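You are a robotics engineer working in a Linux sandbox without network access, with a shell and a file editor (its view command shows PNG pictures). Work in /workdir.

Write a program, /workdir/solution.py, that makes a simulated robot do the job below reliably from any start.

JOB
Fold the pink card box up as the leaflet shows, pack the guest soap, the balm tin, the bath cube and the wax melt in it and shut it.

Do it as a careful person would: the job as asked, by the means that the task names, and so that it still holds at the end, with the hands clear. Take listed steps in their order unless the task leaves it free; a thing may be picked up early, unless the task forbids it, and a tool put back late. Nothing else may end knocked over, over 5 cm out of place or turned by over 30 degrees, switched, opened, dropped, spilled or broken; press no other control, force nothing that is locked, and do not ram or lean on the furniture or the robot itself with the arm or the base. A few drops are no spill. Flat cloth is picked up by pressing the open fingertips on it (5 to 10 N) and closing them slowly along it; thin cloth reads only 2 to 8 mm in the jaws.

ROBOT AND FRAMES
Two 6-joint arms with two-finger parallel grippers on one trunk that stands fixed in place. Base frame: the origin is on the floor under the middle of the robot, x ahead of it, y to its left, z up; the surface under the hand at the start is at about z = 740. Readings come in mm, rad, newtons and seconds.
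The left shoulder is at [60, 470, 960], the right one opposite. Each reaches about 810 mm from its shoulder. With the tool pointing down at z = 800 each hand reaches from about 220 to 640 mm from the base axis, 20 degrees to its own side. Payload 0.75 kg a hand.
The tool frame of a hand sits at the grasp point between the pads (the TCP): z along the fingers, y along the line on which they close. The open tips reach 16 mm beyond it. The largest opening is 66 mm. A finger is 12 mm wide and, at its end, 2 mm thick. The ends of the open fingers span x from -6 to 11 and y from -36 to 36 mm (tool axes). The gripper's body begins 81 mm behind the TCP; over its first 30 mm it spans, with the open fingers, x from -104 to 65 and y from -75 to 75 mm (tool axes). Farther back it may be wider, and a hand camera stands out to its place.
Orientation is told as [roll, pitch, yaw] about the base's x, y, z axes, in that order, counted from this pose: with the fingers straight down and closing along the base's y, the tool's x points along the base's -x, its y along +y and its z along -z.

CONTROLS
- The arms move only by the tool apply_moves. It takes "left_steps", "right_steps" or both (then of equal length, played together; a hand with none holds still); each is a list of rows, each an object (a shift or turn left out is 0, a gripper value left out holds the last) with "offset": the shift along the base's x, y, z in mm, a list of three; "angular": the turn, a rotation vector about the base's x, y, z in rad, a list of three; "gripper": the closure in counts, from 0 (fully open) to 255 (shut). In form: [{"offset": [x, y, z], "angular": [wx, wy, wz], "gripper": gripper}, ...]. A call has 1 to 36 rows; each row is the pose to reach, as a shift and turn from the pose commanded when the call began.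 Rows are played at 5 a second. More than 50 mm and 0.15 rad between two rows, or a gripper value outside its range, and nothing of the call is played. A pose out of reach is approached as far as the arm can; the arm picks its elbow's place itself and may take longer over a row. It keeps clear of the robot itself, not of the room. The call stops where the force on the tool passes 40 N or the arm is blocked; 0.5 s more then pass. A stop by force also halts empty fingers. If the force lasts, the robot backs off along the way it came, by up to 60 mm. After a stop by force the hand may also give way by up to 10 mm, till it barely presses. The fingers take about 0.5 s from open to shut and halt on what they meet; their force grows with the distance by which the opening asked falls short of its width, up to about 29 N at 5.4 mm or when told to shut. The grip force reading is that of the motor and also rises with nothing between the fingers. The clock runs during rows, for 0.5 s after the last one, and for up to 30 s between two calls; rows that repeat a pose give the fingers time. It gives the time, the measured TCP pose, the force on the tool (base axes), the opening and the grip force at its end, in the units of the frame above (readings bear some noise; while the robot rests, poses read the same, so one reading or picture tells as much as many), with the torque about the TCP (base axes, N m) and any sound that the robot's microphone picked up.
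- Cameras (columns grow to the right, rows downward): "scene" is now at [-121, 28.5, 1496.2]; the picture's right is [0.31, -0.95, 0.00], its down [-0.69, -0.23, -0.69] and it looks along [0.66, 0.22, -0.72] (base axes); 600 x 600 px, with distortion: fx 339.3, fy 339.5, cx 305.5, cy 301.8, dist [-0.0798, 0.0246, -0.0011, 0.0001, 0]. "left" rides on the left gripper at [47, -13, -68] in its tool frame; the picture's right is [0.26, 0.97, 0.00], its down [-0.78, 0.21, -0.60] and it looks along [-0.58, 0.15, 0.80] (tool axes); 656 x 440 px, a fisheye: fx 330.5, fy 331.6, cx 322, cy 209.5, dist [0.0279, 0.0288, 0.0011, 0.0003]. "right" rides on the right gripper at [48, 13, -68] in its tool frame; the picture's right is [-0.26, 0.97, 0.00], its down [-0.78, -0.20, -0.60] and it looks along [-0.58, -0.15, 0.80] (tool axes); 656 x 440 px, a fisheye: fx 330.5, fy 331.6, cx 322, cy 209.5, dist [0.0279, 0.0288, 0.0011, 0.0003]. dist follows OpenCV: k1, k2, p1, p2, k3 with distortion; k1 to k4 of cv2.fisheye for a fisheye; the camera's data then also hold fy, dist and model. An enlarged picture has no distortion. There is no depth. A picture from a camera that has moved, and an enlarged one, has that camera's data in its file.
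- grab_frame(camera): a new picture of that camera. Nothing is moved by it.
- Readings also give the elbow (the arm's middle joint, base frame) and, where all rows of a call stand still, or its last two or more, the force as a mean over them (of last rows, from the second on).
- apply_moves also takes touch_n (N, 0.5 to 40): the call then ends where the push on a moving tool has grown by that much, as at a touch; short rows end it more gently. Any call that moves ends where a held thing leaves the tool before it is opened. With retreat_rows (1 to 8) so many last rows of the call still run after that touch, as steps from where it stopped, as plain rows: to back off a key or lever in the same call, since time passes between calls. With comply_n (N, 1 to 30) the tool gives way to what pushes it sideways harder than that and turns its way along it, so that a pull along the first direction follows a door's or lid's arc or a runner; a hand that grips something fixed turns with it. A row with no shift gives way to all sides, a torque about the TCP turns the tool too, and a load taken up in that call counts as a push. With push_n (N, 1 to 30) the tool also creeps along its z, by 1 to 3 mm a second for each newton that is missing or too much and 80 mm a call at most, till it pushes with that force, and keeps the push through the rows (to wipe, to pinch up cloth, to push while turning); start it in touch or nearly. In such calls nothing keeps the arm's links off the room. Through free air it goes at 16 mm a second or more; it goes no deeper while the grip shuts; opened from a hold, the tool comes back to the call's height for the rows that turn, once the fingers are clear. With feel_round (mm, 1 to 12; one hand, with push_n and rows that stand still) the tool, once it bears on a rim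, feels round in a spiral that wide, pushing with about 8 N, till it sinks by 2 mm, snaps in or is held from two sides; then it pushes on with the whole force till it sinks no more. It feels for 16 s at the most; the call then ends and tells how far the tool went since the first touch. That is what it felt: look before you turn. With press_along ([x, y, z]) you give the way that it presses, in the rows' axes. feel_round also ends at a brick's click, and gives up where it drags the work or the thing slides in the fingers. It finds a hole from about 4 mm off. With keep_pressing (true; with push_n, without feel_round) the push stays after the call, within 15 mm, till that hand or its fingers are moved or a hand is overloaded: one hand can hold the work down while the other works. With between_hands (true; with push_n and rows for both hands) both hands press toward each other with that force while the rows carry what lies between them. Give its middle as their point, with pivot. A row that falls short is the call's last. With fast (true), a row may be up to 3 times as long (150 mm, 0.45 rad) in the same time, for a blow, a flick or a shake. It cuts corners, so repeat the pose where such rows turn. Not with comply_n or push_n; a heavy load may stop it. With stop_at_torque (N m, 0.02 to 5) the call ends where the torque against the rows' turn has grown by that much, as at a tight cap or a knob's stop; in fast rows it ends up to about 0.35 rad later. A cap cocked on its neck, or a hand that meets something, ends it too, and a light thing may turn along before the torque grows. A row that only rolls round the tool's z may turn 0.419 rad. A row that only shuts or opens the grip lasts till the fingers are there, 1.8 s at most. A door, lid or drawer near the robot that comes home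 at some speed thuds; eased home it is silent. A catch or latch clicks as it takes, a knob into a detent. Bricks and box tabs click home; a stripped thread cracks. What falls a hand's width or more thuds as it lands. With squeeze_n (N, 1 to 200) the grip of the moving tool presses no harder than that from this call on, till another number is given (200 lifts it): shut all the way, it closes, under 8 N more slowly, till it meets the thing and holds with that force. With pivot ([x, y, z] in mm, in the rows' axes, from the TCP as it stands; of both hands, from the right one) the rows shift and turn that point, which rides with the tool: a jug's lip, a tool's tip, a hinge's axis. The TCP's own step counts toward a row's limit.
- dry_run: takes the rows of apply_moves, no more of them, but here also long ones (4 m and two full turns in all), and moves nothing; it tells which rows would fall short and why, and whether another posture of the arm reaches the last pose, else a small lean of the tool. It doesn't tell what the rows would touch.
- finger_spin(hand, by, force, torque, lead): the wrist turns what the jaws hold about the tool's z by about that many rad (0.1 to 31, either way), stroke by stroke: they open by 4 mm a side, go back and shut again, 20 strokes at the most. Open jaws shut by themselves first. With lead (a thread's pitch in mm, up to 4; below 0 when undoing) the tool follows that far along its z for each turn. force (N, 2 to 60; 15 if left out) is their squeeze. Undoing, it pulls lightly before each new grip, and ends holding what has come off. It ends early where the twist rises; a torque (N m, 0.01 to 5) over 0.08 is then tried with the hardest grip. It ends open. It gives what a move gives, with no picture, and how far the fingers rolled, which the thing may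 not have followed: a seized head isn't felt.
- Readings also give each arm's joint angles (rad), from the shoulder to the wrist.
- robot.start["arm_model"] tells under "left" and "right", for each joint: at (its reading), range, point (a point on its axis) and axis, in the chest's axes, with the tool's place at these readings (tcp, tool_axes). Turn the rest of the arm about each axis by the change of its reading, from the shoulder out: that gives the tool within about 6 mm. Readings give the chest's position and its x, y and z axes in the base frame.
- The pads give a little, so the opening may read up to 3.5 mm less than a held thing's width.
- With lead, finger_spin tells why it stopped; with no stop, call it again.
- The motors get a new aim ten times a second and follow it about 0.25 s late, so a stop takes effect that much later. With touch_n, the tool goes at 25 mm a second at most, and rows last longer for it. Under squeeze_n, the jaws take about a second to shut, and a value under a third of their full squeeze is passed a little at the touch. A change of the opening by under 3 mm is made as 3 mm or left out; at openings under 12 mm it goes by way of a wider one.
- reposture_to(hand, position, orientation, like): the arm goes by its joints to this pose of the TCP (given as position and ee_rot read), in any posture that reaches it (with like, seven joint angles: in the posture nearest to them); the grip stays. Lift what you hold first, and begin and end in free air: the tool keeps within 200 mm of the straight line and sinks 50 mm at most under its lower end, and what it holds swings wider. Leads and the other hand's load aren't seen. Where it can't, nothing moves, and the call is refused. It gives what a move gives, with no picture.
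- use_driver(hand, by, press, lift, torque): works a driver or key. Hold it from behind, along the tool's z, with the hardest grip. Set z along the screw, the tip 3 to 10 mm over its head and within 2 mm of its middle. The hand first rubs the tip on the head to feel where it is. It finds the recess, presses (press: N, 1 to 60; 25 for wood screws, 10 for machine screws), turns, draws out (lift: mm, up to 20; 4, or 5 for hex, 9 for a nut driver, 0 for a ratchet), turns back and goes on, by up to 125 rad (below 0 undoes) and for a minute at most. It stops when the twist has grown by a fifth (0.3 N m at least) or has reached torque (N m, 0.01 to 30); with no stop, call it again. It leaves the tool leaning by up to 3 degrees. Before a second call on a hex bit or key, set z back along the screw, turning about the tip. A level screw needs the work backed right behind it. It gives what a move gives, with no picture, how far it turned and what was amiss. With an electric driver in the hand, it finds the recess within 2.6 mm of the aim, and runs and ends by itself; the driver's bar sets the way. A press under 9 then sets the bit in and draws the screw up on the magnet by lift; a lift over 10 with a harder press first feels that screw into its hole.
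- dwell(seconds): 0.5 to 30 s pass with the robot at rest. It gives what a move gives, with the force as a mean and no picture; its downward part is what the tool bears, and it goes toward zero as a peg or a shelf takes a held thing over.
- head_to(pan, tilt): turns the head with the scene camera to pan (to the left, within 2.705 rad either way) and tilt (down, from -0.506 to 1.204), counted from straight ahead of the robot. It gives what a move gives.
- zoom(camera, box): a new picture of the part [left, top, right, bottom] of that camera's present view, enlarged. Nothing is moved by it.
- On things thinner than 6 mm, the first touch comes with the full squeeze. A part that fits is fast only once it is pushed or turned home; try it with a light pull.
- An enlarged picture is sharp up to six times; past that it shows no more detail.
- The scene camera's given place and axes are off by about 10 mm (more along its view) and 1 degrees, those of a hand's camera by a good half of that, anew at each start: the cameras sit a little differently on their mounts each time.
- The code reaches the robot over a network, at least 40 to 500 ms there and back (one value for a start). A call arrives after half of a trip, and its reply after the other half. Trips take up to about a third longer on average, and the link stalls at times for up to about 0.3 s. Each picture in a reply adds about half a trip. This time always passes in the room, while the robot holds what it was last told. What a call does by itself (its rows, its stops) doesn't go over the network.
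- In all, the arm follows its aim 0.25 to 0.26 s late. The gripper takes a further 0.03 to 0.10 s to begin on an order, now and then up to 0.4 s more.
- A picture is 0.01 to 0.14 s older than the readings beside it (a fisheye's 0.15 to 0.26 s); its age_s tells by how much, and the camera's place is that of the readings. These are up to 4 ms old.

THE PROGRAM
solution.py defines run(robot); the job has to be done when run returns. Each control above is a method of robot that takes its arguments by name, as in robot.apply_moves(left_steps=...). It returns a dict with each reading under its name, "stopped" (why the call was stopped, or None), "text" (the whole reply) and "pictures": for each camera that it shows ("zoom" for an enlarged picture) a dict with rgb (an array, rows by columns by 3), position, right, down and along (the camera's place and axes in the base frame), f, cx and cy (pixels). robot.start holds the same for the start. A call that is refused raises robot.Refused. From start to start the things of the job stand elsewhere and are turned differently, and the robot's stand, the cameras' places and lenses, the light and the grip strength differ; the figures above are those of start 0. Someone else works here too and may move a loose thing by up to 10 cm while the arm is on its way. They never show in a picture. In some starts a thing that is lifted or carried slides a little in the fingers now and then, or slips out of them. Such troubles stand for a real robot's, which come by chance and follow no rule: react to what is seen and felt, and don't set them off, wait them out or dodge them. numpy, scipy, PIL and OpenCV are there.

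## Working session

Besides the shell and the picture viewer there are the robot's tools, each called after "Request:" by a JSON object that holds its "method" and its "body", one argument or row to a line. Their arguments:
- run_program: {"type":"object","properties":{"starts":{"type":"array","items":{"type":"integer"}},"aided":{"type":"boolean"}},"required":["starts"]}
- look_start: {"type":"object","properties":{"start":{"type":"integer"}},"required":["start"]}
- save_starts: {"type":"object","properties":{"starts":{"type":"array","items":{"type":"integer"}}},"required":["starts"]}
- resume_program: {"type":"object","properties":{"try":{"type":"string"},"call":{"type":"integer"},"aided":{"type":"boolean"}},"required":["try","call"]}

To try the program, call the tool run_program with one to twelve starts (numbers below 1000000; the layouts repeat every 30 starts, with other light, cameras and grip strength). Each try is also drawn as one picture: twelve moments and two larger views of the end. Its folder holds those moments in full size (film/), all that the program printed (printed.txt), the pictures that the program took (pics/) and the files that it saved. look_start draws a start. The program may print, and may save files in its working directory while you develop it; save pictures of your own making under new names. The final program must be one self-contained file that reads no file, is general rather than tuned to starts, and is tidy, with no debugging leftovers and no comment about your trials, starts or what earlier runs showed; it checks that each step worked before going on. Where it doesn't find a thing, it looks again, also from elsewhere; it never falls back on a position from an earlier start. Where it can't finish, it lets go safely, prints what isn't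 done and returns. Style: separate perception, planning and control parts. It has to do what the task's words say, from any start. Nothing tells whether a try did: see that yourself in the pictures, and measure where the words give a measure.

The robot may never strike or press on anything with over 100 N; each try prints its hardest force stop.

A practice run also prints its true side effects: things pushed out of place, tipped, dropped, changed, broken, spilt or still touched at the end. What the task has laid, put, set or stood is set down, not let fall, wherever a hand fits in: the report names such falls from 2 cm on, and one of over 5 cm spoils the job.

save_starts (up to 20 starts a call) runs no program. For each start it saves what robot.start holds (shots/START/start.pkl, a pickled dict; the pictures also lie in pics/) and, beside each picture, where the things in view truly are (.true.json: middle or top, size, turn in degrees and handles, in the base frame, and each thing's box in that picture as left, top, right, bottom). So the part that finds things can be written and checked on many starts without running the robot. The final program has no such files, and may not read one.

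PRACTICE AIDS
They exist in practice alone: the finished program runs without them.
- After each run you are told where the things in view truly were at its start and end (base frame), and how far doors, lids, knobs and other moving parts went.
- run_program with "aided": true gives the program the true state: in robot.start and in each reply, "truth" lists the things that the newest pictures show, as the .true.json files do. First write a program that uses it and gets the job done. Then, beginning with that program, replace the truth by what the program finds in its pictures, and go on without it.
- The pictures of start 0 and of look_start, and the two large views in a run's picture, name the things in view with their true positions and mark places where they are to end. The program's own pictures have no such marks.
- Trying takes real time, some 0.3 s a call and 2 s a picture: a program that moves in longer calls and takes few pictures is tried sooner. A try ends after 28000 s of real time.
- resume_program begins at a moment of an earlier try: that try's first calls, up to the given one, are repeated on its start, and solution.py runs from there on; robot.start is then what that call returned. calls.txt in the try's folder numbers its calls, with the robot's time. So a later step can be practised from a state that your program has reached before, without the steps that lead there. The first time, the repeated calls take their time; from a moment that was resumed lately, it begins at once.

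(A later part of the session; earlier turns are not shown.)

View /workdir/tmp/a.png

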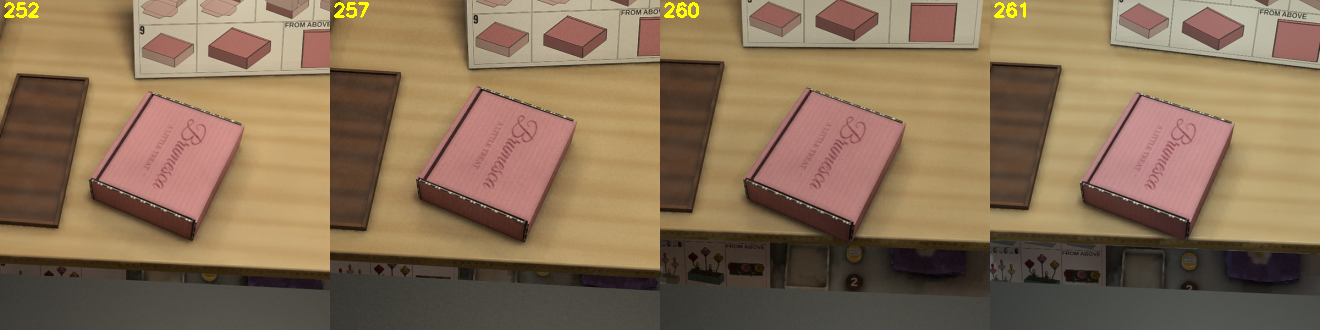

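```bash
cd /workdir; stat -c '%y %n' old/final_123.py tmp/q2.txt runs/123*/solution.py runs/123*/calls.txt old/final_122.py runs/122*/calls.txt | cut -c12-19,36-; for d in runs/123*; do stat -c '%w %y' $d | cut -c12-19,47-56; done; nproc; uptime
```

```text
09:07:18 old/final_123.py
09:12:07 tmp/q2.txt
09:10:10 runs/123_start252/solution.py
09:10:09 runs/123_start257/solution.py
09:10:08 runs/123_start260/solution.py
09:10:11 runs/123_start261/solution.py
00:00:00 runs/123_start252/calls.txt
00:00:00 runs/123_start257/calls.txt
00:00:00 runs/123_start260/calls.txt
00:00:00 runs/123_start261/calls.txt
08:31:24 old/final_122.py
00:00:00 runs/122_start247/calls.txt
00:00:00 runs/122_start248/calls.txt
00:00:00 runs/122_start249/calls.txt
00:00:00 runs/122_start250/calls.txt
00:00:00 runs/122_start251/calls.txt
00:00:00 runs/122_start252/calls.txt
00:00:00 runs/122_start253/calls.txt
00:00:00 runs/122_start254/calls.txt
00:00:00 runs/122_start255/calls.txt
00:00:00 runs/122_start256/calls.txt
00:00:00 runs/122_start257/calls.txt
00:00:00 runs/122_start258/calls.txt
09:10:10 09:44:17.
09:10:09 09:45:18.
09:10:08 09:43:56.
09:10:11 09:44:31.
2
 09:46:41 up 23:48,  0 users,  load average: 0.37, 0.21, 0.18
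```

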